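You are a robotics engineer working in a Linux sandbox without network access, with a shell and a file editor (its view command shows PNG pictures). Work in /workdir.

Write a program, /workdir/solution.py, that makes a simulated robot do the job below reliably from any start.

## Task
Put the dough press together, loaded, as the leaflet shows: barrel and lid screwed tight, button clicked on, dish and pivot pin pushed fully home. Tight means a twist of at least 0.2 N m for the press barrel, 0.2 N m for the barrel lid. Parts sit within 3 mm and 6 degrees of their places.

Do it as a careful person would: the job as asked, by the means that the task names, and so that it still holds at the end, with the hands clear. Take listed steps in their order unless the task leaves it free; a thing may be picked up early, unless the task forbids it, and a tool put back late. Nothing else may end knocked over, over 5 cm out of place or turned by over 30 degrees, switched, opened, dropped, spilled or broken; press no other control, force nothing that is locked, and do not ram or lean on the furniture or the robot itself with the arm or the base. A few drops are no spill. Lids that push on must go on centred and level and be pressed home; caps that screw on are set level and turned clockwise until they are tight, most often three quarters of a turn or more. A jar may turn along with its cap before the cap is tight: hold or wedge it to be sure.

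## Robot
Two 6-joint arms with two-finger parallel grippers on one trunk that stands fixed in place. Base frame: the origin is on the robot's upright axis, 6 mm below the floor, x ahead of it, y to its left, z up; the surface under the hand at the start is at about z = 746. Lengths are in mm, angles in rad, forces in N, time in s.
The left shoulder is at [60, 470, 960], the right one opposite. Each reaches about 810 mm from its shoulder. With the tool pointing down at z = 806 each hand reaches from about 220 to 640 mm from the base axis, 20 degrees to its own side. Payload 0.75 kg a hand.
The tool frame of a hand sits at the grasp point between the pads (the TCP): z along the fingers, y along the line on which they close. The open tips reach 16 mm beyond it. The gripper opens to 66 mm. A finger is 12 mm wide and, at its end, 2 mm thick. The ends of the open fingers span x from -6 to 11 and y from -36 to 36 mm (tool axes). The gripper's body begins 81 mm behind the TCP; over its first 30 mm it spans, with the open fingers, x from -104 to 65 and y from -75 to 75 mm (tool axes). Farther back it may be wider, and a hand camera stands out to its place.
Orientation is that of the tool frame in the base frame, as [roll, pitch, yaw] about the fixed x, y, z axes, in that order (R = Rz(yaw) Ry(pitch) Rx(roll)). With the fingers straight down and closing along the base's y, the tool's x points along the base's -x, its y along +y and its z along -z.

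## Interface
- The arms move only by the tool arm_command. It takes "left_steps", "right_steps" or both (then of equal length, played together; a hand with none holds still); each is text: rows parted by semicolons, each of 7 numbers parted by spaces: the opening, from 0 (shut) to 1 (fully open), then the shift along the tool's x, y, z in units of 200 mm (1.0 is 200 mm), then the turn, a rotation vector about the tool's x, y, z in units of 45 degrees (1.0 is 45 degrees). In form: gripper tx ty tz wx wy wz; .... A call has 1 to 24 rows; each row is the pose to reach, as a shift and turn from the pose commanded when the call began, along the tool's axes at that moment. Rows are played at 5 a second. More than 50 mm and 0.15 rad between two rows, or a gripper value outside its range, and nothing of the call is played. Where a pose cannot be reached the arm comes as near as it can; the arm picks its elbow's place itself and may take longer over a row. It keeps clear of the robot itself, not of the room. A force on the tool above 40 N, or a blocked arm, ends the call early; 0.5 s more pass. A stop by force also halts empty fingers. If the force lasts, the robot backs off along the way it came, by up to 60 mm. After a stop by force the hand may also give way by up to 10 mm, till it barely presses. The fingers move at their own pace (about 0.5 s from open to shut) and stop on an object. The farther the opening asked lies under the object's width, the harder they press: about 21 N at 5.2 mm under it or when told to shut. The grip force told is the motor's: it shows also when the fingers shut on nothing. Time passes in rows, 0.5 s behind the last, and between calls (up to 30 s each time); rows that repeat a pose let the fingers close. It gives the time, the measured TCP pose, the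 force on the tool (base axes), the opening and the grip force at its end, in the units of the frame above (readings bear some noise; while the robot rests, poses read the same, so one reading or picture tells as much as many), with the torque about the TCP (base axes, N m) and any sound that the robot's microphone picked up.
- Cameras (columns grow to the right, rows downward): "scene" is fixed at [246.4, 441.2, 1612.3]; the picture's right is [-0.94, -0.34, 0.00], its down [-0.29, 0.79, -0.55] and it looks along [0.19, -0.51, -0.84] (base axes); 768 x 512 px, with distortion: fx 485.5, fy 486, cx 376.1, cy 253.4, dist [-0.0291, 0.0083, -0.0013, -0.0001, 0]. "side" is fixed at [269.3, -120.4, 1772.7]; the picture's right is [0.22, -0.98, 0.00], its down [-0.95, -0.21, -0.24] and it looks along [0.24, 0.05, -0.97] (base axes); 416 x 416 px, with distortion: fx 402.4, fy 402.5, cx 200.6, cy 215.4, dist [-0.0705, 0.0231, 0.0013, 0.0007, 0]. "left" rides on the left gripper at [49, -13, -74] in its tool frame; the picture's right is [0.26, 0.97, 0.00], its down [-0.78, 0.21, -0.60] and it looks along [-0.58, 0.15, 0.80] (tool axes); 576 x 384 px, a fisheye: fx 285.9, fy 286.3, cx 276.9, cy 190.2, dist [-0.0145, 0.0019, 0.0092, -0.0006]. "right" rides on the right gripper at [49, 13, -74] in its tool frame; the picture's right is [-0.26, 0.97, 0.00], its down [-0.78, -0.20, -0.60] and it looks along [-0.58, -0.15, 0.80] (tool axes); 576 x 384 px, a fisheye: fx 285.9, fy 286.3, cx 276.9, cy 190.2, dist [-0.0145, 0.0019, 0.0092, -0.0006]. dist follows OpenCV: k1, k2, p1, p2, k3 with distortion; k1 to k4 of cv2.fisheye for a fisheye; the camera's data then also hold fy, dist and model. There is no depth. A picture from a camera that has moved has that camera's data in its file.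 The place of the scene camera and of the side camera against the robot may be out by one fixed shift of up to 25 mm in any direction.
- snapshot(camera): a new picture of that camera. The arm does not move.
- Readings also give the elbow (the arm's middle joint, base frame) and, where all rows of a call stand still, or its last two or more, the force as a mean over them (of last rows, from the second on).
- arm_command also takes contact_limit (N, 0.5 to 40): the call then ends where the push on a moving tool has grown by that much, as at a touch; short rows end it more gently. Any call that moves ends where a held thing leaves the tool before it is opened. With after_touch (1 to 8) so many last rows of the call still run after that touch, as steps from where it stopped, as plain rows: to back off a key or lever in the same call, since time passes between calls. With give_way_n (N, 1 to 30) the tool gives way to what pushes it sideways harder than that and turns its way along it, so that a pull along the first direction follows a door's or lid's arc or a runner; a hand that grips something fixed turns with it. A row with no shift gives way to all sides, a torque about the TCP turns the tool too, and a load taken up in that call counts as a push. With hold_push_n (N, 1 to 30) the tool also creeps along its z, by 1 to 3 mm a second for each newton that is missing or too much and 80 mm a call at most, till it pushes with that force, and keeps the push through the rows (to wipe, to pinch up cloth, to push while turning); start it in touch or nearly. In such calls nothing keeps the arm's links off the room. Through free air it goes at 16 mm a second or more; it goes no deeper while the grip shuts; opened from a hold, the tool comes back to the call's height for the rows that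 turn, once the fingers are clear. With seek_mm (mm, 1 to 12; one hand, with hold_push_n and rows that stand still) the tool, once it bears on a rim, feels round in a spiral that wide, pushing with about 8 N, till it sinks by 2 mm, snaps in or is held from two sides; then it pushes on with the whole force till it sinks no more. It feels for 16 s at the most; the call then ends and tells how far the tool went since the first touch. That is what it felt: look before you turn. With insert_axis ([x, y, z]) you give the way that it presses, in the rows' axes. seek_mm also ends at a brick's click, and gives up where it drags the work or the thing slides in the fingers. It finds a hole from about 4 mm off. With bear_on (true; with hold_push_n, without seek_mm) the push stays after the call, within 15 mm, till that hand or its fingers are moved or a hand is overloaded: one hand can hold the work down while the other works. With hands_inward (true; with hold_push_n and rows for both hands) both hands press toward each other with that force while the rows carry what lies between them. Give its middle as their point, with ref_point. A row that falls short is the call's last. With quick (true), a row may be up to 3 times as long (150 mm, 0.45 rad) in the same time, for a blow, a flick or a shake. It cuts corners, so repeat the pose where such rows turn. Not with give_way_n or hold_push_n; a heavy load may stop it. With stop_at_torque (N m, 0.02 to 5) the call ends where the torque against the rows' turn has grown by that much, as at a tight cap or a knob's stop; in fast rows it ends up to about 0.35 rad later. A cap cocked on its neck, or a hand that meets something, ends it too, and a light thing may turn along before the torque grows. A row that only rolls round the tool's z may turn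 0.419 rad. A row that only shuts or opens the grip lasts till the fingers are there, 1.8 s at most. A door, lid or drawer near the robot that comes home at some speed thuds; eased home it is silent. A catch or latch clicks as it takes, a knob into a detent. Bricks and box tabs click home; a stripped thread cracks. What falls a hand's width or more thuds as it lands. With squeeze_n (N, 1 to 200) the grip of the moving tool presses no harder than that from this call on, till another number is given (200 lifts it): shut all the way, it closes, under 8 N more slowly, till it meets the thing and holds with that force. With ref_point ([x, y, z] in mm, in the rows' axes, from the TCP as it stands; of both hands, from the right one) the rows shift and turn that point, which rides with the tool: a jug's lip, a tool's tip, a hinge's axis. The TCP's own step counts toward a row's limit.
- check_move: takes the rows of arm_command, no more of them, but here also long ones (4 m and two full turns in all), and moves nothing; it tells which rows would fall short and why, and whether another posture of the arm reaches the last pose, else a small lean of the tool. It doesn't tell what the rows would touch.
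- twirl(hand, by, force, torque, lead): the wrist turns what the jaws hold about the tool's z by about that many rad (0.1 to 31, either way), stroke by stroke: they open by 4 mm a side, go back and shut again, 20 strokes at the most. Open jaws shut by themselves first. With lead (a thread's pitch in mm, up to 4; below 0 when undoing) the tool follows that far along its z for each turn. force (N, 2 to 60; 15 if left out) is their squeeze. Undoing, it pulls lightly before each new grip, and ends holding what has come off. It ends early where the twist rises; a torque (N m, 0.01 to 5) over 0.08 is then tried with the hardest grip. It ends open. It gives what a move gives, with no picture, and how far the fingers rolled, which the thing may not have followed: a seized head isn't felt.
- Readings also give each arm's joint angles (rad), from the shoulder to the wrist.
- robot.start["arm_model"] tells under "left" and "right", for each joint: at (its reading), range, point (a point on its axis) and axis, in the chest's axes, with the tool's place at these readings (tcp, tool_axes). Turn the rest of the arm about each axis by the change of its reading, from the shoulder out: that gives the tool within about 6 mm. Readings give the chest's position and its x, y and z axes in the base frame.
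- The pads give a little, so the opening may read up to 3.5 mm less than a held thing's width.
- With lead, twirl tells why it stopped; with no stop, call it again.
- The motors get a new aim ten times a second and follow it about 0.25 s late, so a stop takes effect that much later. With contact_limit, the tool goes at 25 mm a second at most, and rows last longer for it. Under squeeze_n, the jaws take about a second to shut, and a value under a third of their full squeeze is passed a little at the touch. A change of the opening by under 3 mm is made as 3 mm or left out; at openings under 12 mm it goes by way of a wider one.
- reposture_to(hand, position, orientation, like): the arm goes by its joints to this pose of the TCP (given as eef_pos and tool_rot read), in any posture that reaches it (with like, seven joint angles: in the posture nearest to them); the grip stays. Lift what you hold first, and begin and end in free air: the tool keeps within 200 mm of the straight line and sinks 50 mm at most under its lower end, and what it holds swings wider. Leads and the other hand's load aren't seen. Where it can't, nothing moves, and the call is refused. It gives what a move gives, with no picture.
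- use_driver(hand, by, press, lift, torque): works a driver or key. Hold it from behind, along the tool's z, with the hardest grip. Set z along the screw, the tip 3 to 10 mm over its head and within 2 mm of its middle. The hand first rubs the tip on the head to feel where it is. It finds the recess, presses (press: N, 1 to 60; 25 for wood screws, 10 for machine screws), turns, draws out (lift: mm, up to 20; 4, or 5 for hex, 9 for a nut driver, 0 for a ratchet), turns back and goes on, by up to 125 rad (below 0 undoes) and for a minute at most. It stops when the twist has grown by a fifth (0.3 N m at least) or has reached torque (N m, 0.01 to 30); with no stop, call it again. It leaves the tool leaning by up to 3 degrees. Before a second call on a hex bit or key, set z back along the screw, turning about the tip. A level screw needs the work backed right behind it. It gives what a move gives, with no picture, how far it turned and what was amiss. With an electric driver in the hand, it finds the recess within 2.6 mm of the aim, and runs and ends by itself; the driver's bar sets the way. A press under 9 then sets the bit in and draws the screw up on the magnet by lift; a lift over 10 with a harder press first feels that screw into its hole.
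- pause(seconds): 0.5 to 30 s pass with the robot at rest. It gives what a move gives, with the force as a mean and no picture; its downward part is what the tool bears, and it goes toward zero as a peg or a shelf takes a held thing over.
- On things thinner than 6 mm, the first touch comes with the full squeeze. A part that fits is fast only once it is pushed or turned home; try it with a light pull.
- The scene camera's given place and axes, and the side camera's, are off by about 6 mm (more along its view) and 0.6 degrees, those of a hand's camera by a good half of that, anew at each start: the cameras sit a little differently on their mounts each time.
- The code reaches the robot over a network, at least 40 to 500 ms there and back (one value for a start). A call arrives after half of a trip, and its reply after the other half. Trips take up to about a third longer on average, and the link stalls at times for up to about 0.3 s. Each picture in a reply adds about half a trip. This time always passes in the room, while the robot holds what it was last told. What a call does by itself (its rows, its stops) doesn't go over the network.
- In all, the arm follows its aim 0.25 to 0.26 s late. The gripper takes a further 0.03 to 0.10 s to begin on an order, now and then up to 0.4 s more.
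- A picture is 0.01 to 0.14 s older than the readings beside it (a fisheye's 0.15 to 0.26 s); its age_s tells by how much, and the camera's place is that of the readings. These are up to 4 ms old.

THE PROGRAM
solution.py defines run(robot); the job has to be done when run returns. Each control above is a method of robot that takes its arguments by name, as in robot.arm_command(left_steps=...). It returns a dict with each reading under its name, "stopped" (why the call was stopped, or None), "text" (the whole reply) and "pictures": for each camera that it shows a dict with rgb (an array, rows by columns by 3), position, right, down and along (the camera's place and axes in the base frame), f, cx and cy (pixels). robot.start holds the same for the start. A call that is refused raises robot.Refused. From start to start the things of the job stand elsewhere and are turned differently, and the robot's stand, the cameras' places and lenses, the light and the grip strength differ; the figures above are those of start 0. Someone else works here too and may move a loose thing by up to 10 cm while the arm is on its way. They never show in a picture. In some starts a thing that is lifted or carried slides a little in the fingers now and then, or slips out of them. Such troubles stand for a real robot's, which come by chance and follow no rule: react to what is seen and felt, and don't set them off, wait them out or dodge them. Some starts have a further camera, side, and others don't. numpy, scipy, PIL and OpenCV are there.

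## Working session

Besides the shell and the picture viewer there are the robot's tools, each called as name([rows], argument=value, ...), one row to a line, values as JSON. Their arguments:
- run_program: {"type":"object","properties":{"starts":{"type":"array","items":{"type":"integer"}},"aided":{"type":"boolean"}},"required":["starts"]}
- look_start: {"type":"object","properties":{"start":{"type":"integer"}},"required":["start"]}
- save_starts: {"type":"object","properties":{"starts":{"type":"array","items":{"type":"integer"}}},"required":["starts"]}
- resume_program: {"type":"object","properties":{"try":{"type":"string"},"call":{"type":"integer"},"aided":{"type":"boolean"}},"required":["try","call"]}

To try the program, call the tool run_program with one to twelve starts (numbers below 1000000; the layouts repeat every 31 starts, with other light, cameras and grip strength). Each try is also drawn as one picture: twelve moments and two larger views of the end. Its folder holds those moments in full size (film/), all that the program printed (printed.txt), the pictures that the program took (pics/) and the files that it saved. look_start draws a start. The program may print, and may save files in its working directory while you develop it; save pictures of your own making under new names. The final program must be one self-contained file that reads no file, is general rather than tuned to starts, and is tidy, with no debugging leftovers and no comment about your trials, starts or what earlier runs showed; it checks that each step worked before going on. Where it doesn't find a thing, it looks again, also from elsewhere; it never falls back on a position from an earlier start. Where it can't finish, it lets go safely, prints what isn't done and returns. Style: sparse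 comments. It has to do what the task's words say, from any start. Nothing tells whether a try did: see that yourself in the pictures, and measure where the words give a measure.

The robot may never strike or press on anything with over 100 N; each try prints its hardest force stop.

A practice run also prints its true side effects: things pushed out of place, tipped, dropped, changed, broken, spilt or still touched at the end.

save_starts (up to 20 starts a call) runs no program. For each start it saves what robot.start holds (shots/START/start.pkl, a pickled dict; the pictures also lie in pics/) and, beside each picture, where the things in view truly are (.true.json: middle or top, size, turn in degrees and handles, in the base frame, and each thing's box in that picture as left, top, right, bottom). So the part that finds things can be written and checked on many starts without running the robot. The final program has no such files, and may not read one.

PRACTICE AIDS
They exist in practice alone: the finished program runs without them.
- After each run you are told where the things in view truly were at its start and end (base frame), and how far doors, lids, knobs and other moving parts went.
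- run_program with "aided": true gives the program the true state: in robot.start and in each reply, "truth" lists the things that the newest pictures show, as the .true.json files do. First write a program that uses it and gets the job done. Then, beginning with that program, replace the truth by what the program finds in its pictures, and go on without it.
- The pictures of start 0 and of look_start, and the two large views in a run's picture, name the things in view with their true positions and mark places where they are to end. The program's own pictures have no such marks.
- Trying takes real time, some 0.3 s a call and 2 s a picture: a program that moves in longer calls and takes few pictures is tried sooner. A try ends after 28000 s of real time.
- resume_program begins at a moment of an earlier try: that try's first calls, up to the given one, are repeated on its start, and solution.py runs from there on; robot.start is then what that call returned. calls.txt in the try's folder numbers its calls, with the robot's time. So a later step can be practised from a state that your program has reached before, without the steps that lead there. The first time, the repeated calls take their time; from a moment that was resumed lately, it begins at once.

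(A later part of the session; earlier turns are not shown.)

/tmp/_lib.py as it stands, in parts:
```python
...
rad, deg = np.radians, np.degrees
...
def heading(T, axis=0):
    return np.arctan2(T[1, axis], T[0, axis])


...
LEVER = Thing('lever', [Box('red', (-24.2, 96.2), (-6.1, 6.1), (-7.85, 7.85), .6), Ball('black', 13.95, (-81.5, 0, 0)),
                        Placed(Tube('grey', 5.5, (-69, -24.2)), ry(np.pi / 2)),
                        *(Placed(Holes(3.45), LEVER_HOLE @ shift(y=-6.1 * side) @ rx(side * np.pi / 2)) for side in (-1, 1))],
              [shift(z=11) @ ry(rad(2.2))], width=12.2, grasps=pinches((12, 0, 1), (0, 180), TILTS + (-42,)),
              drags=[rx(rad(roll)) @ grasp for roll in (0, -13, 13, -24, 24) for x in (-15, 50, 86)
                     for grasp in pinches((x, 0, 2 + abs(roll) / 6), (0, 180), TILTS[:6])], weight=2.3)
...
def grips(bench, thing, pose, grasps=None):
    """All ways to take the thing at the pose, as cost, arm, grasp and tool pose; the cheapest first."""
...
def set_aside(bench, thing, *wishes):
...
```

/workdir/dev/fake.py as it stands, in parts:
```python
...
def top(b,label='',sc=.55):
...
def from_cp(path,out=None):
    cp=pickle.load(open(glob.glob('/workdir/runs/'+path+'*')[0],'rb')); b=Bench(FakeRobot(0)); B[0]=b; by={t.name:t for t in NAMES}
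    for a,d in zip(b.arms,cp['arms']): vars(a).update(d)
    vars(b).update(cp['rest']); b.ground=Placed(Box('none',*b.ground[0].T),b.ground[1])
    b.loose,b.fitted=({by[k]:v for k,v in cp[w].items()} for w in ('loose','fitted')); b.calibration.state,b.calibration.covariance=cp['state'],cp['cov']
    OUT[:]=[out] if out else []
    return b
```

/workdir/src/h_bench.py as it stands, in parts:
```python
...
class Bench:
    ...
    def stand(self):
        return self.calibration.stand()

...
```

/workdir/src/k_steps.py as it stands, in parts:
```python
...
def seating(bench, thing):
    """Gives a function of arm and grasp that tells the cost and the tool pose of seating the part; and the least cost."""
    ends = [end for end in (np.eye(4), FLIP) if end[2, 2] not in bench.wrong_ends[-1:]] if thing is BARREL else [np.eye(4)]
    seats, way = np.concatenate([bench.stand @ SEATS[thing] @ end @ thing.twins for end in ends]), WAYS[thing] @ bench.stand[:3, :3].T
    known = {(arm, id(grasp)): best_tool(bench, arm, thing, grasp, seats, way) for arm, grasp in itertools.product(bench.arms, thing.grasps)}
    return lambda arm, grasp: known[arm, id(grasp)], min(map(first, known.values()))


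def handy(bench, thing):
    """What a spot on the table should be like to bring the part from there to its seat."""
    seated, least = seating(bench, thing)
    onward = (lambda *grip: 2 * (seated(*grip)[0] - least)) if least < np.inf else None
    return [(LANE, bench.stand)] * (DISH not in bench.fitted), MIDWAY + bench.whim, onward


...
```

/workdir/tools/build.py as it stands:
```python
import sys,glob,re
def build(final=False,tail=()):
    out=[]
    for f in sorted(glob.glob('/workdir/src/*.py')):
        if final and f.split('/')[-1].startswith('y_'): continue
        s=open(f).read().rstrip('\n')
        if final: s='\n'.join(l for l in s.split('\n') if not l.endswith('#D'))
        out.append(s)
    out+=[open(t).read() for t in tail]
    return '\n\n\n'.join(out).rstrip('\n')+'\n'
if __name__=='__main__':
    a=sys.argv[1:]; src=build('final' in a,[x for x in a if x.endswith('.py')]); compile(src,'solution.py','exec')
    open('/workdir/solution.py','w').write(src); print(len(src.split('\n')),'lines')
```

```bash
cd /workdir; python3 tools/build.py dev/t_run.py && python3 dev/plan_all.py 9 2>&1 | tail -5
```

```text
2347 lines
9 ok 6+13s sim 650 [368 -24 -98] S S . dis(l-0 0.1) die(l-22 0.3) <bar bar(l45 0.8) ~bar bar(l-135 0.8) dou(l-12 0.2) plu(l-12 0.2) lid(r-12 0.2) but(l-22 0.2) lev(r15 0.5) pin(r-12 0.3)
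```

run_program(starts=[57,58,59,60,61,62,63,64,65,66,69,70], aided=true)

```text
start 57: the program ran to its end; ended at 1231 s after 664 calls; force stops 0; side effects: none; picture: runs/055_start57/film.png
truly, at the start (base frame, mm): dough press stand middle [512.0, 53.0, 851.0], turned 156.0 degrees; catch dish middle [355.0, 345.0, 757.0], turned 25.0 degrees; noodle die middle [329.0, 93.0, 756.0], turned -178.0 degrees; dough roll middle [479.0, 257.0, 773.0], turned -93.0 degrees; plunger middle [320.0, -271.0, 777.0], turned 105.0 degrees; press lever middle [561.0, -183.0, 760.0], turned -109.0 degrees; pivot pin middle [443.0, -124.0, 762.0], turned -126.0 degrees; press barrel middle [286.0, 229.0, 777.0], turned 15.0 degrees; barrel lid middle [273.0, -185.0, 758.0], turned -110.0 degrees; thrust button middle [310.0, -18.0, 757.0], turned 130.0 degrees; pin cradle middle [440.0, -123.0, 756.0], turned -125.0 degrees; dough saucer middle [479.0, 257.0, 755.0], turned -93.0 degrees
truly, at the end (base frame, mm): dough press stand middle [372.0, 57.0, 851.0], turned -96.0 degrees; catch dish middle [358.0, 81.0, 772.0], turned 83.0 degrees; noodle die middle [379.0, 79.0, 821.0], turned -41.0 degrees; dough roll middle [380.0, 79.0, 847.0], turned -120.0 degrees; plunger middle [380.0, 79.0, 895.0], turned -38.0 degrees; press lever middle [382.0, 94.0, 940.0], turned -97.0 degrees; pivot pin middle [366.0, 9.0, 942.0], turned -100.0 degrees; press barrel middle [380.0, 79.0, 849.0], turned 18.0 degrees; barrel lid middle [380.0, 79.0, 891.0], turned -158.0 degrees; thrust button middle [380.0, 79.0, 924.0], turned -179.0 degrees; folded teal t-shirt middle [469.0, 552.0, 778.0]; pink tray middle [323.0, -533.0, 763.0], turned -92.0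 degrees; folded grey t-shirt middle [463.0, 546.0, 758.0]; blue tiffin tin middle [525.0, -447.0, 769.0], turned -2.0 degrees; dough saucer middle [479.0, 257.0, 755.0], turned -93.0 degrees; tiffin lid middle [518.0, -607.0, 762.0], turned -92.0 degrees

start 58: the program ran to its end; ended at 964 s after 538 calls; force stops 0; side effects: none; picture: runs/055_start58/film.png
truly, at the start (base frame, mm): dough press stand middle [410.0, -26.0, 845.0], turned 1.0 degrees; catch dish middle [326.0, 221.0, 751.0], turned 113.0 degrees; noodle die middle [613.0, -63.0, 749.0], turned 18.0 degrees; dough roll middle [485.0, 190.0, 767.0], turned -117.0 degrees; plunger middle [266.0, 82.0, 771.0], turned 29.0 degrees; press lever middle [580.0, -207.0, 753.0], turned -78.0 degrees; pivot pin middle [389.0, -176.0, 756.0], turned -85.0 degrees; press barrel middle [592.0, 121.0, 771.0], turned -87.0 degrees; barrel lid middle [462.0, -383.0, 752.0], turned -76.0 degrees; thrust button middle [258.0, -101.0, 750.0], turned 148.0 degrees; folded teal t-shirt middle [461.0, 472.0, 772.0]; pin cradle middle [386.0, -177.0, 750.0], turned -84.0 degrees; folded grey t-shirt middle [455.0, 465.0, 752.0]
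truly, at the end (base frame, mm): dough press stand middle [433.0, 30.0, 845.0], turned -31.0 degrees; catch dish middle [405.0, 28.0, 766.0], turned 149.0 degrees; noodle die middle [416.0, 47.0, 814.0], turned 16.0 degrees; dough roll middle [417.0, 47.0, 842.0], turned -132.0 degrees; plunger middle [416.0, 47.0, 890.0], turned 40.0 degrees; press lever middle [403.0, 55.0, 935.0], turned -31.0 degrees; pivot pin middle [475.0, 5.0, 935.0], turned -33.0 degrees; press barrel middle [416.0, 46.0, 842.0], turned 175.0 degrees; barrel lid middle [416.0, 46.0, 884.0], turned 14.0 degrees; thrust button middle [416.0, 47.0, 919.0], turned -154.0 degrees; folded teal t-shirt middle [461.0, 472.0, 772.0]; folded grey t-shirt middle [455.0, 465.0, 752.0]; pink tray middle [353.0, -618.0, 757.0], turned -90.0 degrees; blue tiffin tin middle [552.0, -525.0, 763.0], turned 0.0 degrees; dough saucer middle [485.0, 190.0, 749.0], turned -117.0 degrees; pin cradle middle [386.0, -178.0, 750.0], turned -84.0 degrees

start 59: the program ran to its end; ended at 1062 s after 604 calls; force stops 0; side effects: none; picture: runs/055_start59/film.png
truly, at the start (base frame, mm): dough press stand middle [315.0, 261.0, 845.0], turned -13.0 degrees; catch dish middle [292.0, 403.0, 750.0], turned 76.0 degrees; noodle die middle [568.0, 102.0, 749.0], turned -113.0 degrees; dough roll middle [459.0, 458.0, 767.0], turned -88.0 degrees; plunger middle [288.0, 103.0, 770.0], turned -86.0 degrees; press lever middle [435.0, 52.0, 753.0], turned -58.0 degrees; pivot pin middle [326.0, -24.0, 756.0], turned -90.0 degrees; press barrel middle [559.0, 343.0, 770.0], turned -134.0 degrees; barrel lid middle [327.0, -107.0, 751.0], turned -7.0 degrees; thrust button middle [510.0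, -84.0, 750.0], turned 83.0 degrees; pin cradle middle [323.0, -25.0, 750.0], turned -89.0 degrees; dough saucer middle [459.0, 458.0, 748.0], turned -88.0 degrees; blue tiffin tin middle [532.0, -307.0, 763.0], turned -1.0 degrees; folded teal t-shirt middle [444.0, 690.0, 771.0]; folded grey t-shirt middle [439.0, 684.0, 751.0]; pink tray middle [333.0, -399.0, 757.0], turned -91.0 degrees
truly, at the end (base frame, mm): dough press stand middle [423.0, 96.0, 845.0], turned -69.0 degrees; catch dish middle [398.0, 109.0, 765.0], turned 111.0 degrees; noodle die middle [420.0, 119.0, 814.0], turned -99.0 degrees; dough roll middle [420.0, 122.0, 841.0], turned -126.0 degrees; plunger middle [419.0, 119.0, 889.0], turned -66.0 degrees; press lever middle [415.0, 134.0, 934.0], turned -70.0 degrees; pivot pin middle [439.0, 49.0, 935.0], turned -73.0 degrees; press barrel middle [419.0, 119.0, 842.0], turned 53.0 degrees; barrel lid middle [419.0, 119.0, 884.0], turned 16.0 degrees; thrust button middle [419.0, 119.0, 917.0], turned 14.0 degrees; pink tray middle [333.0, -399.0, 757.0], turned -91.0 degrees; dough saucer middle [459.0, 458.0, 748.0], turned -88.0 degrees; tiffin lid middle [530.0, -467.0, 756.0], turned -91.0 degrees; blue tiffin tin middle [532.0, -307.0, 763.0], turned -1.0 degrees; folded teal t-shirt middle [444.0, 690.0, 771.0]; folded grey t-shirt middle [439.0, 684.0, 751.0]

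start 60: the program ran to its end; ended at 1067 s after 597 calls; force stops 0; side effects: none; picture: runs/055_start60/film.png
truly, at the start (base frame, mm): dough press stand middle [272.0, 86.0, 841.0], turned -115.0 degrees; catch dish middle [282.0, 280.0, 746.0], turned 4.0 degrees; noodle die middle [531.0, 47.0, 745.0], turned 111.0 degrees; dough roll middle [399.0, 336.0, 763.0], turned -86.0 degrees; plunger middle [434.0, -12.0, 766.0], turned 152.0 degrees; press lever middle [527.0, -173.0, 749.0], turned -85.0 degrees; pivot pin middle [368.0, -197.0, 752.0], turned -130.0 degrees; press barrel middle [461.0, 222.0, 766.0], turned 87.0 degrees; barrel lid middle [315.0, -93.0, 747.0], turned 37.0 degrees; thrust button middle [410.0, -81.0, 746.0], turned 100.0 degrees; blue tiffin tin middle [467.0, -425.0, 759.0], turned -5.0 degrees; tiffin lid middle [454.0, -584.0, 752.0], turned -95.0 degrees; pink tray middle [262.0, -503.0, 753.0], turned -95.0 degrees; dough saucer middle [399.0, 336.0, 744.0], turned -86.0 degrees; pin cradle middle [365.0, -196.0, 746.0], turned -129.0 degrees; leaflet middle [709.0, -39.0, 870.0], turned -101.0 degrees
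truly, at the end (base frame, mm): dough press stand middle [370.0, 13.0, 841.0], turned -86.0 degrees; catch dish middle [352.0, 33.0, 761.0], turned 94.0 degrees; noodle die middle [373.0, 36.0, 810.0], turned 124.0 degrees; dough roll middle [373.0, 37.0, 836.0], turned -103.0 degrees; plunger middle [373.0, 36.0, 884.0], turned 124.0 degrees; press lever middle [373.0, 52.0, 929.0], turned -86.0 degrees; pivot pin middle [373.0, -36.0, 931.0], turned -89.0 degrees; press barrel middle [373.0, 36.0, 838.0], turned 39.0 degrees; barrel lid middle [373.0, 36.0, 880.0], turned -78.0 degrees; thrust button middle [373.0, 36.0, 913.0], turned 75.0 degrees; blue tiffin tin middle [467.0, -425.0, 759.0], turned -5.0 degrees; dough saucer middle [399.0, 336.0, 744.0], turned -86.0 degrees; folded teal t-shirt middle [451.0, 575.0, 767.0]; pink tray middle [262.0, -503.0, 753.0], turned -95.0 degrees; folded grey t-shirt middle [445.0, 570.0, 747.0]; tiffin lid middle [454.0, -584.0, 752.0], turned -95.0 degrees

start 61: the program ran to its end; ended at 1064 s after 554 calls; force stops 0; side effects: none; picture: runs/055_start61/film.png
truly, at the start (base frame, mm): dough press stand middle [556.0, 106.0, 848.0], turned -158.0 degrees; catch dish middle [372.0, 16.0, 753.0], turned 47.0 degrees; noodle die middle [304.0, 224.0, 752.0], turned 149.0 degrees; dough roll middle [559.0, 272.0, 770.0], turned -103.0 degrees; plunger middle [334.0, -227.0, 773.0], turned -13.0 degrees; press lever middle [630.0, -173.0, 756.0], turned -107.0 degrees; pivot pin middle [513.0, -132.0, 759.0], turned -110.0 degrees; press barrel middle [353.0, 355.0, 773.0], turned -123.0 degrees; barrel lid middle [393.0, -124.0, 754.0], turned -74.0 degrees; thrust button middle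 [480.0, -207.0, 753.0], turned 161.0 degrees; pin cradle middle [510.0, -132.0, 753.0], turned -108.0 degrees; dough saucer middle [559.0, 272.0, 751.0], turned -103.0 degrees
truly, at the end (base frame, mm): dough press stand middle [391.0, 58.0, 848.0], turned -105.0 degrees; catch dish middle [381.0, 83.0, 768.0], turned 75.0 degrees; noodle die middle [402.0, 78.0, 817.0], turned -103.0 degrees; dough roll middle [399.0, 77.0, 844.0], turned 174.0 degrees; plunger middle [401.0, 79.0, 892.0], turned -166.0 degrees; press lever middle [407.0, 93.0, 937.0], turned -105.0 degrees; pivot pin middle [377.0, 11.0, 938.0], turned -109.0 degrees; press barrel middle [402.0, 78.0, 845.0], turned 44.0 degrees; barrel lid middle [402.0, 78.0, 887.0], turned -156.0 degrees; thrust button middle [401.0, 79.0, 920.0], turned -124.0 degrees; pink tray middle [430.0, -531.0, 760.0], turned -87.0 degrees; folded teal t-shirt middle [471.0, 563.0, 774.0]; folded grey t-shirt middle [466.0, 556.0, 754.0]; dough saucer middle [559.0, 272.0, 751.0], turned -103.0 degrees; blue tiffin tin middle [623.0, -426.0, 766.0], turned 3.0 degrees; tiffin lid middle [631.0, -586.0, 759.0], turned -87.0 degrees

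start 62: the program ran to its end; ended at 1950 s after 1059 calls; force stops 0; side effects: none; picture: runs/055_start62/film.png
truly, at the start (base frame, mm): dough press stand middle [558.0, -52.0, 849.0], turned -101.0 degrees; catch dish middle [458.0, 271.0, 755.0], turned -40.0 degrees; noodle die middle [495.0, 123.0, 753.0], turned 66.0 degrees; dough roll middle [599.0, 165.0, 771.0], turned -88.0 degrees; plunger middle [412.0, -390.0, 775.0], turned 133.0 degrees; press lever middle [608.0, -270.0, 757.0], turned -75.0 degrees; pivot pin middle [510.0, -209.0, 760.0], turned -115.0 degrees; press barrel middle [376.0, -3.0, 775.0], turned 116.0 degrees; barrel lid middle [410.0, -109.0, 756.0], turned 169.0 degrees; thrust button middle [627.0, 77.0, 754.0], turned 143.0 degrees; pin cradle middle [508.0, -210.0, 754.0], turned -114.0 degrees; dough saucer middle [599.0, 165.0, 753.0], turned -88.0 degrees
truly, at the end (base frame, mm): dough press stand middle [411.0, 28.0, 849.0], turned -79.0 degrees; catch dish middle [390.0, 48.0, 770.0], turned -80.0 degrees; noodle die middle [412.0, 52.0, 818.0], turned 100.0 degrees; dough roll middle [411.0, 50.0, 846.0], turned -106.0 degrees; plunger middle [412.0, 51.0, 894.0], turned -39.0 degrees; press lever middle [412.0, -119.0, 757.0], turned 180.0 degrees; pivot pin middle [511.0, -209.0, 760.0], turned -116.0 degrees; press barrel middle [412.0, 51.0, 846.0], turned 45.0 degrees; barrel lid middle [412.0, 51.0, 888.0], turned 106.0 degrees; thrust button middle [412.0, 51.0, 923.0], turned 124.0 degrees; folded teal t-shirt middle [549.0, 467.0, 776.0]; folded grey t-shirt middle [543.0, 461.0, 756.0]; pink tray middle [430.0, -621.0, 761.0], turned -91.0 degrees; blue tiffin tin middle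 [630.0, -530.0, 767.0], turned -1.0 degrees; pin cradle middle [508.0, -210.0, 754.0], turned -114.0 degrees; dough saucer middle [599.0, 165.0, 753.0], turned -88.0 degrees
Gave up because no way to bring the lever to its place. Not done: the lever, the pin.

start 63: the program ran to its end; ended at 890 s after 510 calls; force stops 0; side effects: none; picture: runs/055_start63/film.png
truly, at the start (base frame, mm): dough press stand middle [454.0, 146.0, 837.0], turned -36.0 degrees; catch dish middle [336.0, 417.0, 743.0], turned 70.0 degrees; noodle die middle [281.0, 47.0, 741.0], turned 34.0 degrees; dough roll middle [475.0, 404.0, 759.0], turned -80.0 degrees; plunger middle [328.0, -47.0, 763.0], turned -103.0 degrees; press lever middle [507.0, -109.0, 745.0], turned -78.0 degrees; pivot pin middle [433.0, -94.0, 748.0], turned -84.0 degrees; press barrel middle [237.0, 292.0, 763.0], turned -14.0 degrees; barrel lid middle [265.0, -144.0, 744.0], turned -89.0 degrees; thrust button middle [606.0, -121.0, 742.0], turned 138.0 degrees; pin cradle middle [431.0, -95.0, 742.0], turned -83.0 degrees; dough saucer middle [475.0, 404.0, 741.0], turned -80.0 degrees; leaflet middle [726.0, 108.0, 867.0], turned -83.0 degrees; blue tiffin tin middle [542.0, -358.0, 755.0], turned 6.0 degrees
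truly, at the end (base frame, mm): dough press stand middle [435.0, 111.0, 837.0], turned -23.0 degrees; catch dish middle [408.0, 105.0, 758.0], turned 157.0 degrees; noodle die middle [416.0, 125.0, 806.0], turned -53.0 degrees; dough roll middle [418.0, 123.0, 833.0], turned -133.0 degrees; plunger middle [416.0, 125.0, 881.0], turned -87.0 degrees; press lever middle [402.0, 131.0, 926.0], turned -24.0 degrees; pivot pin middle [480.0, 91.0, 927.0], turned -26.0 degrees; press barrel middle [416.0, 125.0, 834.0], turned -142.0 degrees; barrel lid middle [416.0, 125.0, 876.0], turned 52.0 degrees; thrust button middle [416.0, 125.0, 910.0], turned 131.0 degrees; pink tray middle [355.0, -474.0, 749.0], turned -84.0 degrees; dough saucer middle [475.0, 403.0, 741.0], turned -80.0 degrees; folded teal t-shirt middle [338.0, 621.0, 764.0]; folded grey t-shirt middle [333.0, 614.0, 744.0]; blue tiffin tin middle [542.0, -358.0, 755.0], turned 6.0 degrees; tiffin lid middle [559.0, -517.0, 748.0], turned -84.0 degrees

start 64: the program ran to its end; ended at 1163 s after 565 calls; force stops 0; side effects: none; picture: runs/055_start64/film.png
truly, at the start (base frame, mm): dough press stand middle [506.0, 50.0, 850.0], turned -79.0 degrees; catch dish middle [509.0, 222.0, 756.0], turned -85.0 degrees; noodle die middle [361.0, 18.0, 755.0], turned -51.0 degrees; dough roll middle [627.0, 330.0, 772.0], turned -107.0 degrees; plunger middle [425.0, -95.0, 776.0], turned -1.0 degrees; press lever middle [646.0, -95.0, 759.0], turned -97.0 degrees; pivot pin middle [559.0, -219.0, 761.0], turned -120.0 degrees; press barrel middle [668.0, 106.0, 776.0], turned 60.0 degrees; barrel lid middle [357.0, -194.0, 757.0], turned 122.0 degrees; thrust button middle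 [361.0, 188.0, 756.0], turned 142.0 degrees
truly, at the end (base frame, mm): dough press stand middle [417.0, 27.0, 850.0], turned -56.0 degrees; catch dish middle [390.0, 38.0, 771.0], turned -56.0 degrees; noodle die middle [409.0, 48.0, 820.0], turned -116.0 degrees; dough roll middle [410.0, 47.0, 846.0], turned -149.0 degrees; plunger middle [409.0, 49.0, 895.0], turned 47.0 degrees; press lever middle [401.0, 62.0, 940.0], turned -56.0 degrees; pivot pin middle [444.0, -14.0, 940.0], turned -58.0 degrees; press barrel middle [408.0, 48.0, 848.0], turned 75.0 degrees; barrel lid middle [408.0, 48.0, 889.0], turned -67.0 degrees; thrust button middle [409.0, 49.0, 923.0], turned 160.0 degrees; pink tray middle [422.0, -498.0, 762.0], turned -93.0 degrees; folded teal t-shirt middle [575.0, 586.0, 777.0]; folded grey t-shirt middle [569.0, 580.0, 757.0]; blue tiffin tin middle [625.0, -413.0, 768.0], turned -3.0 degrees; dough saucer middle [627.0, 330.0, 754.0], turned -107.0 degrees; tiffin lid middle [617.0, -572.0, 761.0], turned -93.0 degrees

start 65: the program ran to its end; ended at 1453 s after 861 calls; force stops 0; side effects: none; picture: runs/055_start65/film.png
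truly, at the start (base frame, mm): dough press stand middle [478.0, 78.0, 851.0], turned -113.0 degrees; catch dish middle [317.0, 337.0, 757.0], turned -101.0 degrees; noodle die middle [448.0, 323.0, 756.0], turned 70.0 degrees; dough roll middle [470.0, 469.0, 773.0], turned -81.0 degrees; plunger middle [329.0, 77.0, 777.0], turned -89.0 degrees; press lever middle [635.0, -22.0, 760.0], turned -84.0 degrees; pivot pin middle [533.0, -101.0, 762.0], turned -75.0 degrees; press barrel middle [576.0, 359.0, 777.0], turned 70.0 degrees; barrel lid middle [411.0, -94.0, 758.0], turned 22.0 degrees; thrust button middle [340.0, -27.0, 757.0], turned 124.0 degrees; pin cradle middle [531.0, -103.0, 756.0], turned -74.0 degrees; dough saucer middle [470.0, 469.0, 755.0], turned -81.0 degrees; pink tray middle [458.0, -396.0, 763.0], turned -83.0 degrees; leaflet middle [785.0, 196.0, 881.0], turned -93.0 degrees; blue tiffin tin middle [644.0, -279.0, 769.0], turned 7.0 degrees
truly, at the end (base frame, mm): dough press stand middle [403.0, 57.0, 851.0], turned -88.0 degrees; catch dish middle [386.0, 79.0, 772.0], turned -87.0 degrees; noodle die middle [407.0, 80.0, 821.0], turned -177.0 degrees; dough roll middle [407.0, 79.0, 848.0], turned -140.0 degrees; plunger middle [408.0, 80.0, 896.0], turned -57.0 degrees; press lever middle [408.0, 95.0, 941.0], turned -88.0 degrees; pivot pin middle [405.0, 8.0, 942.0], turned -91.0 degrees; press barrel middle [407.0, 80.0, 849.0], turned 30.0 degrees; barrel lid middle [407.0, 80.0, 890.0], turned -33.0 degrees; thrust button middle [408.0, 80.0, 925.0], turned 149.0 degrees; pink tray middle [458.0, -396.0, 763.0], turned -83.0 degrees; dough saucer middle [470.0, 469.0, 755.0], turned -81.0 degrees; folded teal t-shirt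 middle [431.0, 698.0, 778.0]; folded grey t-shirt middle [426.0, 691.0, 758.0]; tiffin lid middle [662.0, -438.0, 762.0], turned -83.0 degrees; blue tiffin tin middle [644.0, -279.0, 769.0], turned 7.0 degrees

start 66: the program ran to its end; ended at 1144 s after 594 calls; force stops 0; side effects: none; picture: runs/055_start66/film.png
truly, at the start (base frame, mm): dough press stand middle [474.0, 119.0, 835.0], turned -156.0 degrees; catch dish middle [423.0, 331.0, 740.0], turned 158.0 degrees; noodle die middle [318.0, 210.0, 739.0], turned 140.0 degrees; dough roll middle [557.0, 281.0, 757.0], turned -96.0 degrees; plunger middle [332.0, -106.0, 760.0], turned 17.0 degrees; press lever middle [610.0, -126.0, 743.0], turned -89.0 degrees; pivot pin middle [327.0, -196.0, 746.0], turned -101.0 degrees; press barrel middle [648.0, 35.0, 761.0], turned -93.0 degrees; barrel lid middle [464.0, -76.0, 741.0], turned 65.0 degrees; thrust button middle [377.0, -46.0, 740.0], turned 82.0 degrees; pin cradle middle [324.0, -197.0, 740.0], turned -100.0 degrees; dough saucer middle [557.0, 281.0, 738.0], turned -96.0 degrees
truly, at the end (base frame, mm): dough press stand middle [401.0, 33.0, 835.0], turned -101.0 degrees; catch dish middle [389.0, 57.0, 755.0], turned 79.0 degrees; noodle die middle [411.0, 54.0, 804.0], turned -102.0 degrees; dough roll middle [412.0, 53.0, 831.0], turned -150.0 degrees; plunger middle [411.0, 55.0, 879.0], turned 4.0 degrees; press lever middle [414.0, 70.0, 924.0], turned -102.0 degrees; pivot pin middle [391.0, -15.0, 925.0], turned -105.0 degrees; press barrel middle [410.0, 55.0, 832.0], turned 20.0 degrees; barrel lid middle [410.0, 55.0, 874.0], turned 61.0 degrees; thrust button middle [411.0, 55.0, 907.0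], turned -20.0 degrees; pink tray middle [340.0, -550.0, 747.0], turned -96.0 degrees; blue tiffin tin middle [547.0, -478.0, 753.0], turned -6.0 degrees; folded teal t-shirt middle [560.0, 522.0, 761.0]; folded grey t-shirt middle [554.0, 517.0, 741.0]; dough saucer middle [557.0, 281.0, 738.0], turned -96.0 degrees; tiffin lid middle [529.0, -637.0, 746.0], turned -96.0 degrees

start 69: the program ran to its end; ended at 1405 s after 669 calls; force stops 0; side effects: none; picture: runs/055_start69/film.png
truly, at the start (base frame, mm): dough press stand middle [534.0, 44.0, 840.0], turned -85.0 degrees; catch dish middle [593.0, 223.0, 745.0], turned 78.0 degrees; noodle die middle [433.0, 396.0, 744.0], turned 160.0 degrees; dough roll middle [538.0, 339.0, 762.0], turned -104.0 degrees; plunger middle [392.0, -204.0, 765.0], turned 142.0 degrees; press lever middle [665.0, -58.0, 748.0], turned -100.0 degrees; pivot pin middle [499.0, -113.0, 751.0], turned -122.0 degrees; press barrel middle [385.0, 115.0, 765.0], turned -130.0 degrees; barrel lid middle [376.0, -79.0, 746.0], turned -21.0 degrees; thrust button middle [667.0, 115.0, 745.0], turned -60.0 degrees; pin cradle middle [496.0, -112.0, 745.0], turned -121.0 degrees; dough saucer middle [538.0, 339.0, 743.0], turned -104.0 degrees
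truly, at the end (base frame, mm): dough press stand middle [432.0, 23.0, 840.0], turned -58.0 degrees; catch dish middle [406.0, 34.0, 760.0], turned 122.0 degrees; noodle die middle [424.0, 45.0, 809.0], turned -11.0 degrees; dough roll middle [425.0, 45.0, 835.0], turned -138.0 degrees; plunger middle [424.0, 44.0, 883.0], turned 74.0 degrees; press lever middle [416.0, 59.0, 928.0], turned -59.0 degrees; pivot pin middle [457.0, -19.0, 930.0], turned -61.0 degrees; press barrel middle [424.0, 44.0, 837.0], turned 37.0 degrees; barrel lid middle [424.0, 44.0, 879.0], turned -2.0 degrees; thrust button middle [424.0, 45.0, 912.0], turned -26.0 degrees; pink tray middle [427.0, -505.0, 752.0], turned -92.0 degrees; dough saucer middle [538.0, 339.0, 743.0], turned -104.0 degrees; folded teal t-shirt middle [564.0, 581.0, 766.0]; folded grey t-shirt middle [558.0, 575.0, 746.0]; blue tiffin tin middle [629.0, -417.0, 758.0], turned -2.0 degrees; tiffin lid middle [623.0, -577.0, 751.0], turned -92.0 degrees

start 70: the program ran to its end; ended at 1295 s after 659 calls; force stops 0; side effects: none; picture: runs/055_start70/film.png
truly, at the start (base frame, mm): dough press stand middle [545.0, 44.0, 849.0], turned 153.0 degrees; catch dish middle [327.0, 312.0, 754.0], turned 1.0 degrees; noodle die middle [421.0, 277.0, 753.0], turned -79.0 degrees; dough roll middle [529.0, 256.0, 771.0], turned -91.0 degrees; plunger middle [340.0, -2.0, 774.0], turned 77.0 degrees; press lever middle [535.0, -233.0, 757.0], turned -93.0 degrees; pivot pin middle [465.0, -274.0, 760.0], turned -97.0 degrees; press barrel middle [358.0, 126.0, 775.0], turned 34.0 degrees; barrel lid middle [379.0, -239.0, 755.0], turned 7.0 degrees; thrust button middle [421.0,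 -116.0, 754.0], turned 70.0 degrees; pin cradle middle [463.0, -275.0, 754.0], turned -95.0 degrees; dough saucer middle [529.0, 256.0, 752.0], turned -91.0 degrees; leaflet middle [768.0, -137.0, 878.0], turned -90.0 degrees; blue tiffin tin middle [564.0, -501.0, 767.0], turned -6.0 degrees
truly, at the end (base frame, mm): dough press stand middle [403.0, 24.0, 849.0], turned -69.0 degrees; catch dish middle [379.0, 39.0, 769.0], turned 111.0 degrees; noodle die middle [399.0, 47.0, 818.0], turned -9.0 degrees; dough roll middle [400.0, 44.0, 845.0], turned -106.0 degrees; plunger middle [399.0, 47.0, 893.0], turned 98.0 degrees; press lever middle [394.0, 62.0, 938.0], turned -69.0 degrees; pivot pin middle [420.0, -22.0, 939.0], turned -70.0 degrees; press barrel middle [399.0, 47.0, 846.0], turned 66.0 degrees; barrel lid middle [399.0, 47.0, 888.0], turned 58.0 degrees; thrust button middle [399.0, 47.0, 922.0], turned 101.0 degrees; pink tray middle [358.0, -576.0, 761.0], turned -96.0 degrees; folded teal t-shirt middle [564.0, 500.0, 775.0]; folded grey t-shirt middle [558.0, 494.0, 755.0]; pin cradle middle [462.0, -275.0, 754.0], turned -95.0 degrees; blue tiffin tin middle [564.0, -501.0, 767.0], turned -6.0 degrees; dough saucer middle [529.0, 256.0, 752.0], turned -91.0 degrees
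```

```bash
cd /workdir; python3 tools/sum.py '055*'; for d in runs/055_*; do awk '/===== the dough/,/===== the plunger/' $d/out.txt | grep -B1 "grip.* 61.40" | tr '\n' ' ' | sed 's/.*tilt//'; echo; done
```

```text
055_start57 ~die ~but ~bar 
  !111 'the barrel is not where it was') place_stand>set_aside>pick>take_hold
   ~but sta@219 dis[1. -0.4 0.8] dis@252 die@274 ~bar T0.41 bar@399 dou@424 plu@452 T0.4 lid@550 J32 but@581 ~lev lev[1.0 0.0 -1.2] lev@628 pin[-0.9 -0.4 -0.0] pin@662
055_start58 sta@81 dis[-0.9 0.0 0.3] dis@115 die@140 ~bar T0.37 bar@274 dou@298 plu@324 T0.41 lid@424 J32 but@458 ~lev lev[-0.7 -0.3 -0.7] lev@507 pin[-0.8 -0.5 -0.2] pin@536
055_start59 ~lev ~dis ~plu sta@176 dis[2.0 -0.2 1.3] dis[1.8 -0.4 1.2] dis@225 die@248 T0.37 bar@343 dou@369 plu@397 T0.46 lid@501 J32 but@535 lev[-0.5 -0.3 -0.1] lev@567 pin[-0.8 -1.1 -0.2] pin@602
055_start60 ~bar ~lid ~but ~plu sta@167 dis[1.1 -0.3 0.3] dis@201 die@223 T0.39 bar@318 dou@342 plu@375 T0.44 lid@481 J32 but@514 lev[-0.1 -0.4 -1.9] lev@545 pin[-0.9 -1.3 -0.2] pin[-0.8 -0.6 -0.0] pin@595
055_start61 ~dis ~dis sta@123 dis[1.2 -0.1 0.5] dis@157 die@179 T0.36 bar@275 dou@300 plu@333 T0.41 lid@438 J32 but@473 ~lev lev[-0.0 0.0 -1.3] lev@521 pin[-0.8 -0.9 -0.2] pin@552
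055_start62 ~bar ~lid ~die sta@149 dis[-1.0 -0.5 0.4] dis@184 die@207 T0.19 T0.59 bar@318 dou@343 plu@373 T0.39 lid@476 J32 but@510 ~lev ~lev 
  !532 'stopped in row 6 (right hand): the held thing left the tool') lay_lever_in>fetch_lever>fetch>set_aside>pick>glide>follow>send
   ~lev ~lev ~lev ~lev 
  !621 'stopped in row 6 (right hand): the held thing left the tool') lay_lever_in>fetch_lever>fetch>set_aside>pick>glide>follow>send
   ~lev ~lev ~lev ~lev ~lev 
  !725 'stopped in row 6 (right hand): the held thing left the tool') lay_lever_in>fetch_lever>fetch>set_aside>pick>glide>follow>send
   ~lev ~lev ~lev ~lev ~lev 
  !837 'no way to bring the lever to its place') lay_lever_in>fetch_lever>fetch
   ~lev ~lev ~lev ~lev ~lev 
  !944 'no way to bring the lever to its place') lay_lever_in>fetch_lever>fetch
   ~lev ~lev ~lev ~lev ~lev 
  !1055 'no way to bring the lever to its place') lay_lever_in>fetch_lever>fetch
  
055_start63 ~plu sta@90 dis[-1.2 0.1 -0.0] dis@128 die@151 T0.58 bar@247 dou@271 plu@298 T0.64 lid@399 J32 but@431 ~lev lev[-0.3 -0.3 -1.2] lev@478 pin[-0.6 -0.2 -0.2] pin@508
055_start64 ~die ~plu sta@108 dis[-2.0 0.2 0.1] dis@143 die@167 <bar <bar T0.44 bar@286 dou@310 plu@337 T0.41 lid@442 J32 but@476 <lev ~lev lev[0.4 -0.3 -2.3] lev@533 pin[-0.5 -0.3 -0.0] pin@563
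055_start65 ~plu ~but sta@108 
  !116 'stopped in row 5 (left hand): the held thing left the tool') slide_dish_in>fetch>pick>glide>follow>send
   
  !158 'the dish is not where it was') slide_dish_in>fetch>pick>take_hold
   dis[0.2 -0.1 0.6] dis@229 
  !236 'stopped in row 5 (left hand): the held thing left the tool') seat_die>lower>fetch>pick>glide>follow>send
   die@296 ~bar T0.39 bar@528 dou@551 plu@580 T0.46 lid@688 J32 but@719 <lev 
  !736 'a pose is beyond the left arm') lay_lever_in>fetch_lever>fetch>pick>take_hold>glide
   <lev lev[0.8 0.0 -0.8] lev@812 pin[-0.5 -1.8 -0.0] pin[-0.8 -0.4 -0.2] pin@859
055_start66 ~lid ~but sta@109 dis[1.0 -0.5 1.2] dis@142 die@165 <bar ~bar T0.4 bar@303 dou@326 plu@354 ~lid T0.4 lid@477 J32 but@511 <lev lev[-0.7 -0.4 -1.4] lev@554 pin[-0.7 -0.5 -0.1] pin@592
055_start69 ~bar ~lid 
  !75 'stopped in row 6 (right hand): the held thing left the tool') place_stand>set_aside>pick>glide>follow>send
   ~lid sta@159 dis[-1.3 -0.0 0.5] dis@194 die@220 T0.4 bar@326 dou@350 c2 plu@385 c7 T0.41 lid@501 J32 but@535 <lev ~lev 
  !569 'stopped in row 5 (left hand): the held thing left the tool') lay_lever_in>fetch_lever>fetch>pick>glide>follow>send
   lev[-1.3 -0.2 -1.1] lev@638 pin[-0.8 -0.9 -0.1] pin@667
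055_start70 ~lev ~lev ~lid ~but ~bar ~plu sta@216 dis[-0.6 -0.1 0.4] dis@250 die@273 T0.52 bar@372 dou@398 plu@425 T0.7 lid@530 J32 but@562 ~lev lev[-0.0 -0.0 -0.8] lev@611 pin[-0.8 -2.8 -0.2] pin[-0.3 -0.0 -0.1] pin@657
 0 [116. 156.] 422 grip left 61.40 61.00 0.10  
 0 [120. 160.] 296 grip left 61.40 61.40 0.00  
 0 [117. 157.] 367 grip left 61.40 61.50 0.00  
 1 [117. 158.] 340 grip left 61.40 61.20 0.00  
 1 [117. 158.] 298 grip left 61.40 60.80 0.10  
 0 [117. 157.] 341 grip left 61.40 61.10 0.00  
 0 [118. 159.] 269 grip left 61.40 61.60 0.10  
 0 [118. 159.] 308 grip left 61.40 61.50 0.00  
 0 [118. 158.] 549 grip left 61.40 61.20 0.00  
 0 [118. 158.] 324 grip left 61.40 61.60 0.00  
 0 [119. 159.] 348 grip left 61.40 61.40 0.00  
 0 [117. 157.] 396 grip left 61.40 61.90 0.00  
```

```bash
cd /workdir && grep -E "ASIDE|FETCH|TROUBLE" runs/055_start62/out.txt | awk '$1>=505' | cut -c1-150 | head -24; awk '$1>=510 && $1<=532' runs/055_start62/out.txt | cut -c1-190; ls runs/055_start62/cp*; cat dev/fake.py dev/plan_all.py
```

```text
510 ASIDE lever right -> [ 415.   -120.    755.71] cost 1.84 tried 0
525 ASIDE lever right -> [ 415.   -120.    755.71] cost 1.15 tried 0
532 TROUBLE Stopped('the right arm stopped: stopped in row 6 (right hand): the held thing left the tool; the commanded pose is now the measured one') 
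571 ASIDE lever right -> [ 400.   -135.    755.72] cost 1.28 tried 0
586 ASIDE lever right -> [ 400.   -135.    755.72] cost 0.05 tried 0
600 ASIDE lever right -> [ 400.   -135.    755.72] cost 0.05 tried 0
614 ASIDE lever right -> [ 400.   -135.    755.72] cost 0.05 tried 0
621 TROUBLE Stopped('the right arm stopped: stopped in row 6 (right hand): the held thing left the tool; the commanded pose is now the measured one') 
660 ASIDE lever right -> [ 415.   -120.    755.77] cost 0.97 tried 3
675 ASIDE lever right -> [ 415.   -120.    755.77] cost 1.10 tried 3
690 ASIDE lever right -> [ 415.   -120.    755.77] cost 1.10 tried 3
704 ASIDE lever right -> [ 415.   -120.    755.77] cost 1.10 tried 3
718 ASIDE lever right -> [ 415.   -120.    755.77] cost 1.10 tried 3
725 TROUBLE Stopped('the right arm stopped: stopped in row 6 (right hand): the held thing left the tool; the commanded pose is now the measured one') 
764 ASIDE lever right -> [ 415.   -120.    755.79] cost 1.22 tried 20
780 ASIDE lever right -> [ 415.   -120.    755.79] cost 0.55 tried 20
795 ASIDE lever right -> [ 415.   -120.    755.79] cost 0.55 tried 20
809 ASIDE lever right -> [ 415.   -120.    755.79] cost 0.55 tried 20
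823 ASIDE lever right -> [ 415.   -120.    755.79] cost 0.55 tried 20
837 TROUBLE Blocked('no way to bring the lever to its place') lay_lever_in>fetch_lever>fetch
870 ASIDE lever right -> [ 415.   -120.    755.84] cost 1.05 tried 0
886 ASIDE lever right -> [ 415.   -120.    755.84] cost 1.08 tried 0
902 ASIDE lever right -> [ 415.   -120.    755.84] cost 1.08 tried 0
916 ASIDE lever right -> [ 415.   -120.    755.84] cost 1.08 tried 0
510 CHECKPOINT click_button_on 999.30 cpu 54.51
510 ===== the lever
510 ASIDE lever right -> [ 415.   -120.    755.71] cost 1.84 tried 0
511 travel left [380.   440.   974.71] q [-0.09 -0.19  2.08 -0.04  1.08 -0.11] vias 0 miss [ 0.27 -0.36 -1.43] w 9.30 
512 travel right [ 616.4  -282.71  810.24] q [0.29 1.04 0.68 0.09 1.42 1.67] vias 0 miss [ 0.42 -1.    0.61] w 65.60 
513   fit ['lever'] score 0.83 n 163 moved [-1.46 -1.68  0.08] [-0.14  0.02 -0.34]
513   fit ['lever'] score 0.38 n 96 moved [-2.46 -1.44  2.27] [-0.27  0.14 -0.99]
514 glide right [ 614.85 -284.41  804.33] miss [2.4  0.81 4.57] [ 0.1  -0.19 -0.1 ] F [16.4  5.6 -0.7] [-0.01  0.24  0.  ] w 30.70 
515 glide right [ 614.85 -284.41  773.33] miss [ 1.06  0.59 -0.05] [-0.03 -0.45  0.01] F [-2.4 -1.1  2.2] [-0.04  0.06  0.  ] w 30.70 
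516 glide right [ 614.85 -284.41  765.33] miss [1.03 1.44 0.46] [ 0.02 -0.11  0.19] F [-14.9  -5.4   2.1] [-0.01 -0.11 -0.03] w 30.70 
517 grip right 0 11.50 33.00 
518 glide right [ 614.85 -284.41  810.33] miss [1.1  0.64 1.69] [ 0.2  -0.62  0.23] F [ 2.5  1.2 -6.3] [ 0.03 -0.19  0.02] w 11.50 
519   held lever score 0.96 0.67 n 158 moved [-0.62 -0.14  0.85] [ 0.48 -0.39  0.01]
520 travel right [ 430.55 -119.96  812.95] q [0.72 0.73 1.29 0.09 1.16 0.79] vias 0 miss [ 0.48  0.24 -0.93] w 11.50 
521 glide right [ 430.55 -119.96  775.95] miss [-1.27  0.15  1.06] [ 0.26  0.25 -0.06] F [1.  1.2 0.7] [-0.18  0.12 -0.01] w 11.50 
522 glide right [ 430.55 -119.96  764.95] miss [1.3  2.3  2.76] [ 0.31 -0.03 -0.03] F [-7.2 -6.2  2.3] [-0.09  0.01 -0.01] w 11.50 
524 grip right 30.20 30.40 0.20 
525 glide right [ 434.15 -116.31  815.12] miss [1.85 1.25 0.92] [-0.07 -0.08 -0.1 ] F [ 0.   1.3 -4.6] [ 0.19 -0.11  0.  ] w 30.40 
525 ASIDE lever right -> [ 415.   -120.    755.71] cost 1.15 tried 0
526 travel right [ 424.69 -120.    812.58] q [ 0.9   0.56  1.72 -0.66  0.67  1.51] vias 0 miss [ 0.18 -0.61 -0.32] w 65.90 
527   fit ['lever'] score 0.97 n 205 moved [ 3.69  4.92 -0.29] [-0.69 -0.09 -0.26]
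527   fit ['lever'] score 0.58 n 140 moved [3.58 3.2  1.56] [-0.52 -0.14 -0.31]
528 glide right [ 428.38 -115.12  806.29] miss [0.44 0.94 1.12] [ 0.41 -0.01  0.05] F [-3.1 -4.4  2.8] [-0.1   0.06 -0.1 ] w 30.10 
529 glide right [ 428.38 -115.12  775.29] miss [-1.65 -1.65 -2.04] [-0.33  0.53  0.18] F [-1.2 -1.   3.2] [-0.16  0.07 -0.14] w 30.10 
530 glide right [ 428.38 -115.12  767.29] miss [ 1.93 -0.31  1.14] [-0.27 -0.25 -0.08] F [-4.9 -5.   4.3] [-0.18  0.08 -0.13] w 30.10 
531 grip right 0 11.50 33.50 
532 STOP stopped in row 6 (right hand): the held thing left the tool; the commanded pose is now the measured one
532 TROUBLE Stopped('the right arm stopped: stopped in row 6 (right hand): the held thing left the tool; the commanded pose is now the measured one') lay_lever_in>fetch_lever>fetch>set_aside
runs/055_start62/cp_149_place_stand.pkl
runs/055_start62/cp_184_slide_dish_in.pkl
runs/055_start62/cp_207_seat_die.pkl
runs/055_start62/cp_318_screw_barrel_on.pkl
runs/055_start62/cp_343_load_dough.pkl
runs/055_start62/cp_373_insert_plunger.pkl
runs/055_start62/cp_476_screw_lid_on.pkl
runs/055_start62/cp_510_click_button_on.pkl
import sys; sys.path.insert(0,'/workdir/tools')
import L
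from L import *
CLOCK=[0.]
def _send(self,orders,**o):
    last=self.order
    for q in orders:
        d=untwist(inv(self.links(last)[-1])@self.links(q)[-1]); CLOCK[0]+=.2*max(1,np.ceil(norm(d[:3])/47),np.ceil(norm(d[3:])/.145)); last=q
    CLOCK[0]+=.8
    self.order=orders[-1]; self.q=self.aim; self.torque=.5*(not WRONG[0])
    if self.opening: self.width=self.opening
    elif not self.held:
        p=(self.tool()@PAD)[:3,3][None]; P=B[0].poses([PLUNGER,DOUGH]*(LID in B[0].fitted))
        t=min((t for t in P if t.width),key=lambda t:t.gap(P[t],p)); self.width=t.width if t.gap(P[t],p)<5 else 0
def _restart(self,q): self.q=self.aim=self.order=q
class FF:
    score=merit=1.;count=100
class FV:
    def __init__(s,bench,arm): s.bench,s.arm=bench,arm; CLOCK[0]+=.8; PICS[0]+=1; WRONG[0]&=not bench.wrong_ends
    def find(s,shape,pose,*a,**k): f=FF(); f.world=pose; return f
    def find_press(s,*a,**k): return s.find(0,s.bench.stand)
    def find_held(s,*a,**k): return FF()
B=[None]; PICS=[0]; WRONG=[False]
Arm.send=_send; Arm.restart=_restart; L.View=FV; Calibration.update=lambda *a:True
def fake(n,out=None):
    b=Bench(FakeRobot(n%31)); B[0]=b; CLOCK[0]=0; PICS[0]=0; WRONG[0]=n%2==1
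    P=true_poses(truth(n%31)); r=np.random.default_rng(n)
    if LEAFLET not in P: P[LEAFLET]=LEAF[n%31] if n%31 in LEAF else shift(max(place(p,t.points)[:,0].max() for t,p in P.items())+22,P[STAND][1,3],P[STAND][2,3])
    if n>30:
        for _ in range(200):
            S=shift(*r.uniform(-70,70,2))@P[STAND]
            if min(footprint_gap(STAND,S,place(p,t.points)).min() for t,p in P.items() if t is not STAND)>10: P[STAND]=S; break
    if n>61:
        P={t:shift(*r.normal(size=2)*2)@p for t,p in true_poses(truth(n%31)).items()}|{LEAFLET:P[LEAFLET]}; g=shift(*r.normal(size=2)*6); P={t:g@p for t,p in P.items()}
        P[BARREL]=P[BARREL]@(FLIP if r.random()<.5 else np.eye(4))
    b.calibration=Calibration(b.arms,P.pop(STAND))
    if n>61:
        for a in b.arms: a.errors[:6]=r.normal(size=6)*[1,.5,.5,3,3,3]
    b.loose=P; b.ground=ground_of(b)
    OUT[:]=[out] if out else []
    return b
LEAF=pickle.load(open('/workdir/dev/leaf.pkl','rb'))
def top(b,label='',sc=.55):
    im=np.full((int(620*sc),int(1000*sc),3),255,np.uint8); f=lambda P:np.c_[(520-P[:,1])*sc,(790-P[:,0])*sc].astype(np.int32)
    g=np.array([(x,y,0) for x in range(170,790,10) for y in range(-480,520,10)])
    for u in f(g[b.ground.gap(g)<0]): cv2.circle(im,tuple(int(v) for v in u),3,(230,230,230),-1)
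    for t,p in b.poses().items():
        P=f(place(p,t.points)); cv2.polylines(im,[cv2.convexHull(P)],True,(0,0,200) if t is STAND else (0,0,0),1); cv2.putText(im,t.name[:3],tuple(int(v) for v in P.mean(0)-[10,0]),0,.35,(200,0,0))
    cv2.polylines(im,[cv2.convexHull(f(place(b.stand,COLUMN.points)))],True,(0,0,200),1)
    for a in b.arms:
        cv2.polylines(im,[f(np.array([T[:3,3] for T in a.links(a.q)]))],False,(0,150,0),1)
    cv2.putText(im,label,(5,12),0,.45,(0,0,0)); return im
_jab=Arm.jab
def jab(s,by,rows): _jab(s,by,rows); s.heard+='snap'
Arm.jab=jab
def from_cp(path,out=None):
    cp=pickle.load(open(glob.glob('/workdir/runs/'+path+'*')[0],'rb')); b=Bench(FakeRobot(0)); B[0]=b; by={t.name:t for t in NAMES}
    for a,d in zip(b.arms,cp['arms']): vars(a).update(d)
    vars(b).update(cp['rest']); b.ground=Placed(Box('none',*b.ground[0].T),b.ground[1])
    b.loose,b.fitted=({by[k]:v for k,v in cp[w].items()} for w in ('loose','fitted')); b.calibration.state,b.calibration.covariance=cp['state'],cp['cov']
    OUT[:]=[out] if out else []
    return b
import sys; sys.path.insert(0,'/workdir/dev')
from fake import *
import io,traceback
from multiprocessing import Pool
def brief(text):
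    out=[]
    for l in text.split('\n'):
        w=l.split()
        if 'ASIDE' in l: out.append('~'+w[2][:3])
        if 'DRAW' in l: out.append('<'+w[2][:3])
        if 'FETCH' in l: out.append('%s(%s%.0f %.1f)'%(w[2][:3],w[3][0],float(w[5]),float(w[9])))
        if 'PLAN' in l: out.append('T' if "('tow'" in w[4:5][0:1]+[''] or (w[4:] and 'tow' in w[4]) else 'S' if w[4:] else '.')
    return ' '.join(out)
def one(n):
    o=io.StringIO(); b=fake(n,o); t=time.time(); t1=t
    try:
        for a in b.arms: a.restart(a.solve(aimed((340,-440*a.sign,1060),0,0)))
        for s in list(STEPS.values())[:1 if os.environ.get('S') else None]:
            s(b)
            if s is place_stand: t1=time.time()
        r='ok'
    except Trouble as e: r=str(e)+' @'+where(e)
    if os.environ.get('V'): print('\n'.join(l for l in o.getvalue().split('\n') if any(k in l for k in ('PLAN','ASIDE','DRAW','FETCH','hand'))))
    print(n,r,'%.0f+%.0fs sim %.0f'%(t1-t,time.time()-t1,CLOCK[0]),np.r_[b.stand[:2,3],deg(heading(b.stand))].round().astype(int),brief(o.getvalue()),flush=True)
    return None if r=='ok' else top(b,f'{n} {r}')
A=[int(a) for a in sys.argv[1:]] or range(31)
if len(A)==1: I=[one(A[0])]
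else:
    with Pool(2) as p: I=p.map(one,A,1)
I=[i for i in I if i is not None]
if I: mont(I[:9],3,'/workdir/v/m.png')
```

```bash
cd /workdir && cat > /tmp/a.py <<'E'
import sys; sys.path.insert(0,'/workdir/dev')
from fake import *
b=from_cp('055_start62/cp_510')
print(b.stand[:3,3],deg(heading(b.stand)),[a.errors[:6] for a in b.arms],[len(a.stops) for a in b.arms])
seated,least=seating(b,LEVER)
for a in b.arms: print(a.side,np.array([seated(a,g)[0] for g in LEVER.grasps]))
set_aside(b,LEVER,*handy(b,LEVER))
print(b.loose[LEVER])
for c,a,g,t in grips(b,LEVER,b.loose[LEVER]): print(round(c,2),a.side,[i for i,x in enumerate(LEVER.grasps) if x is g],seated(a,g)[0])
cv2.imwrite('/workdir/v/m.png',top(b,sc=.9))
E
python3 /tmp/a.py
```

```text
[414.23  52.96 744.71] -79.3874955588447 [array([-1.57,  0.49, -0.28,  5.67, -0.53,  0.14]), array([ 1.73,  0.91, -0.5 , -4.17, -1.22, -7.11])] [0, 0]
left [0.25 0.12 0.27 0.67 1.46  inf  inf  inf  inf 0.66  inf  inf  inf  inf  inf 0.37 0.45 0.75]
right [inf inf inf inf inf inf inf inf inf inf inf inf inf inf inf inf inf inf]
[[   1.      0.      0.04  415.  ]
 [   0.      1.      0.   -120.  ]
 [  -0.04    0.      1.    755.71]
 [   0.      0.      0.      1.  ]]
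0.38 right [3] inf
0.4 right [16] inf
0.51 right [6] inf
0.57 right [11] inf
0.61 right [0] inf
0.66 right [1] inf
0.67 right [9] inf
0.74 right [15] inf
0.77 right [2] inf
0.78 right [10] inf
1.1 right [4] inf
```

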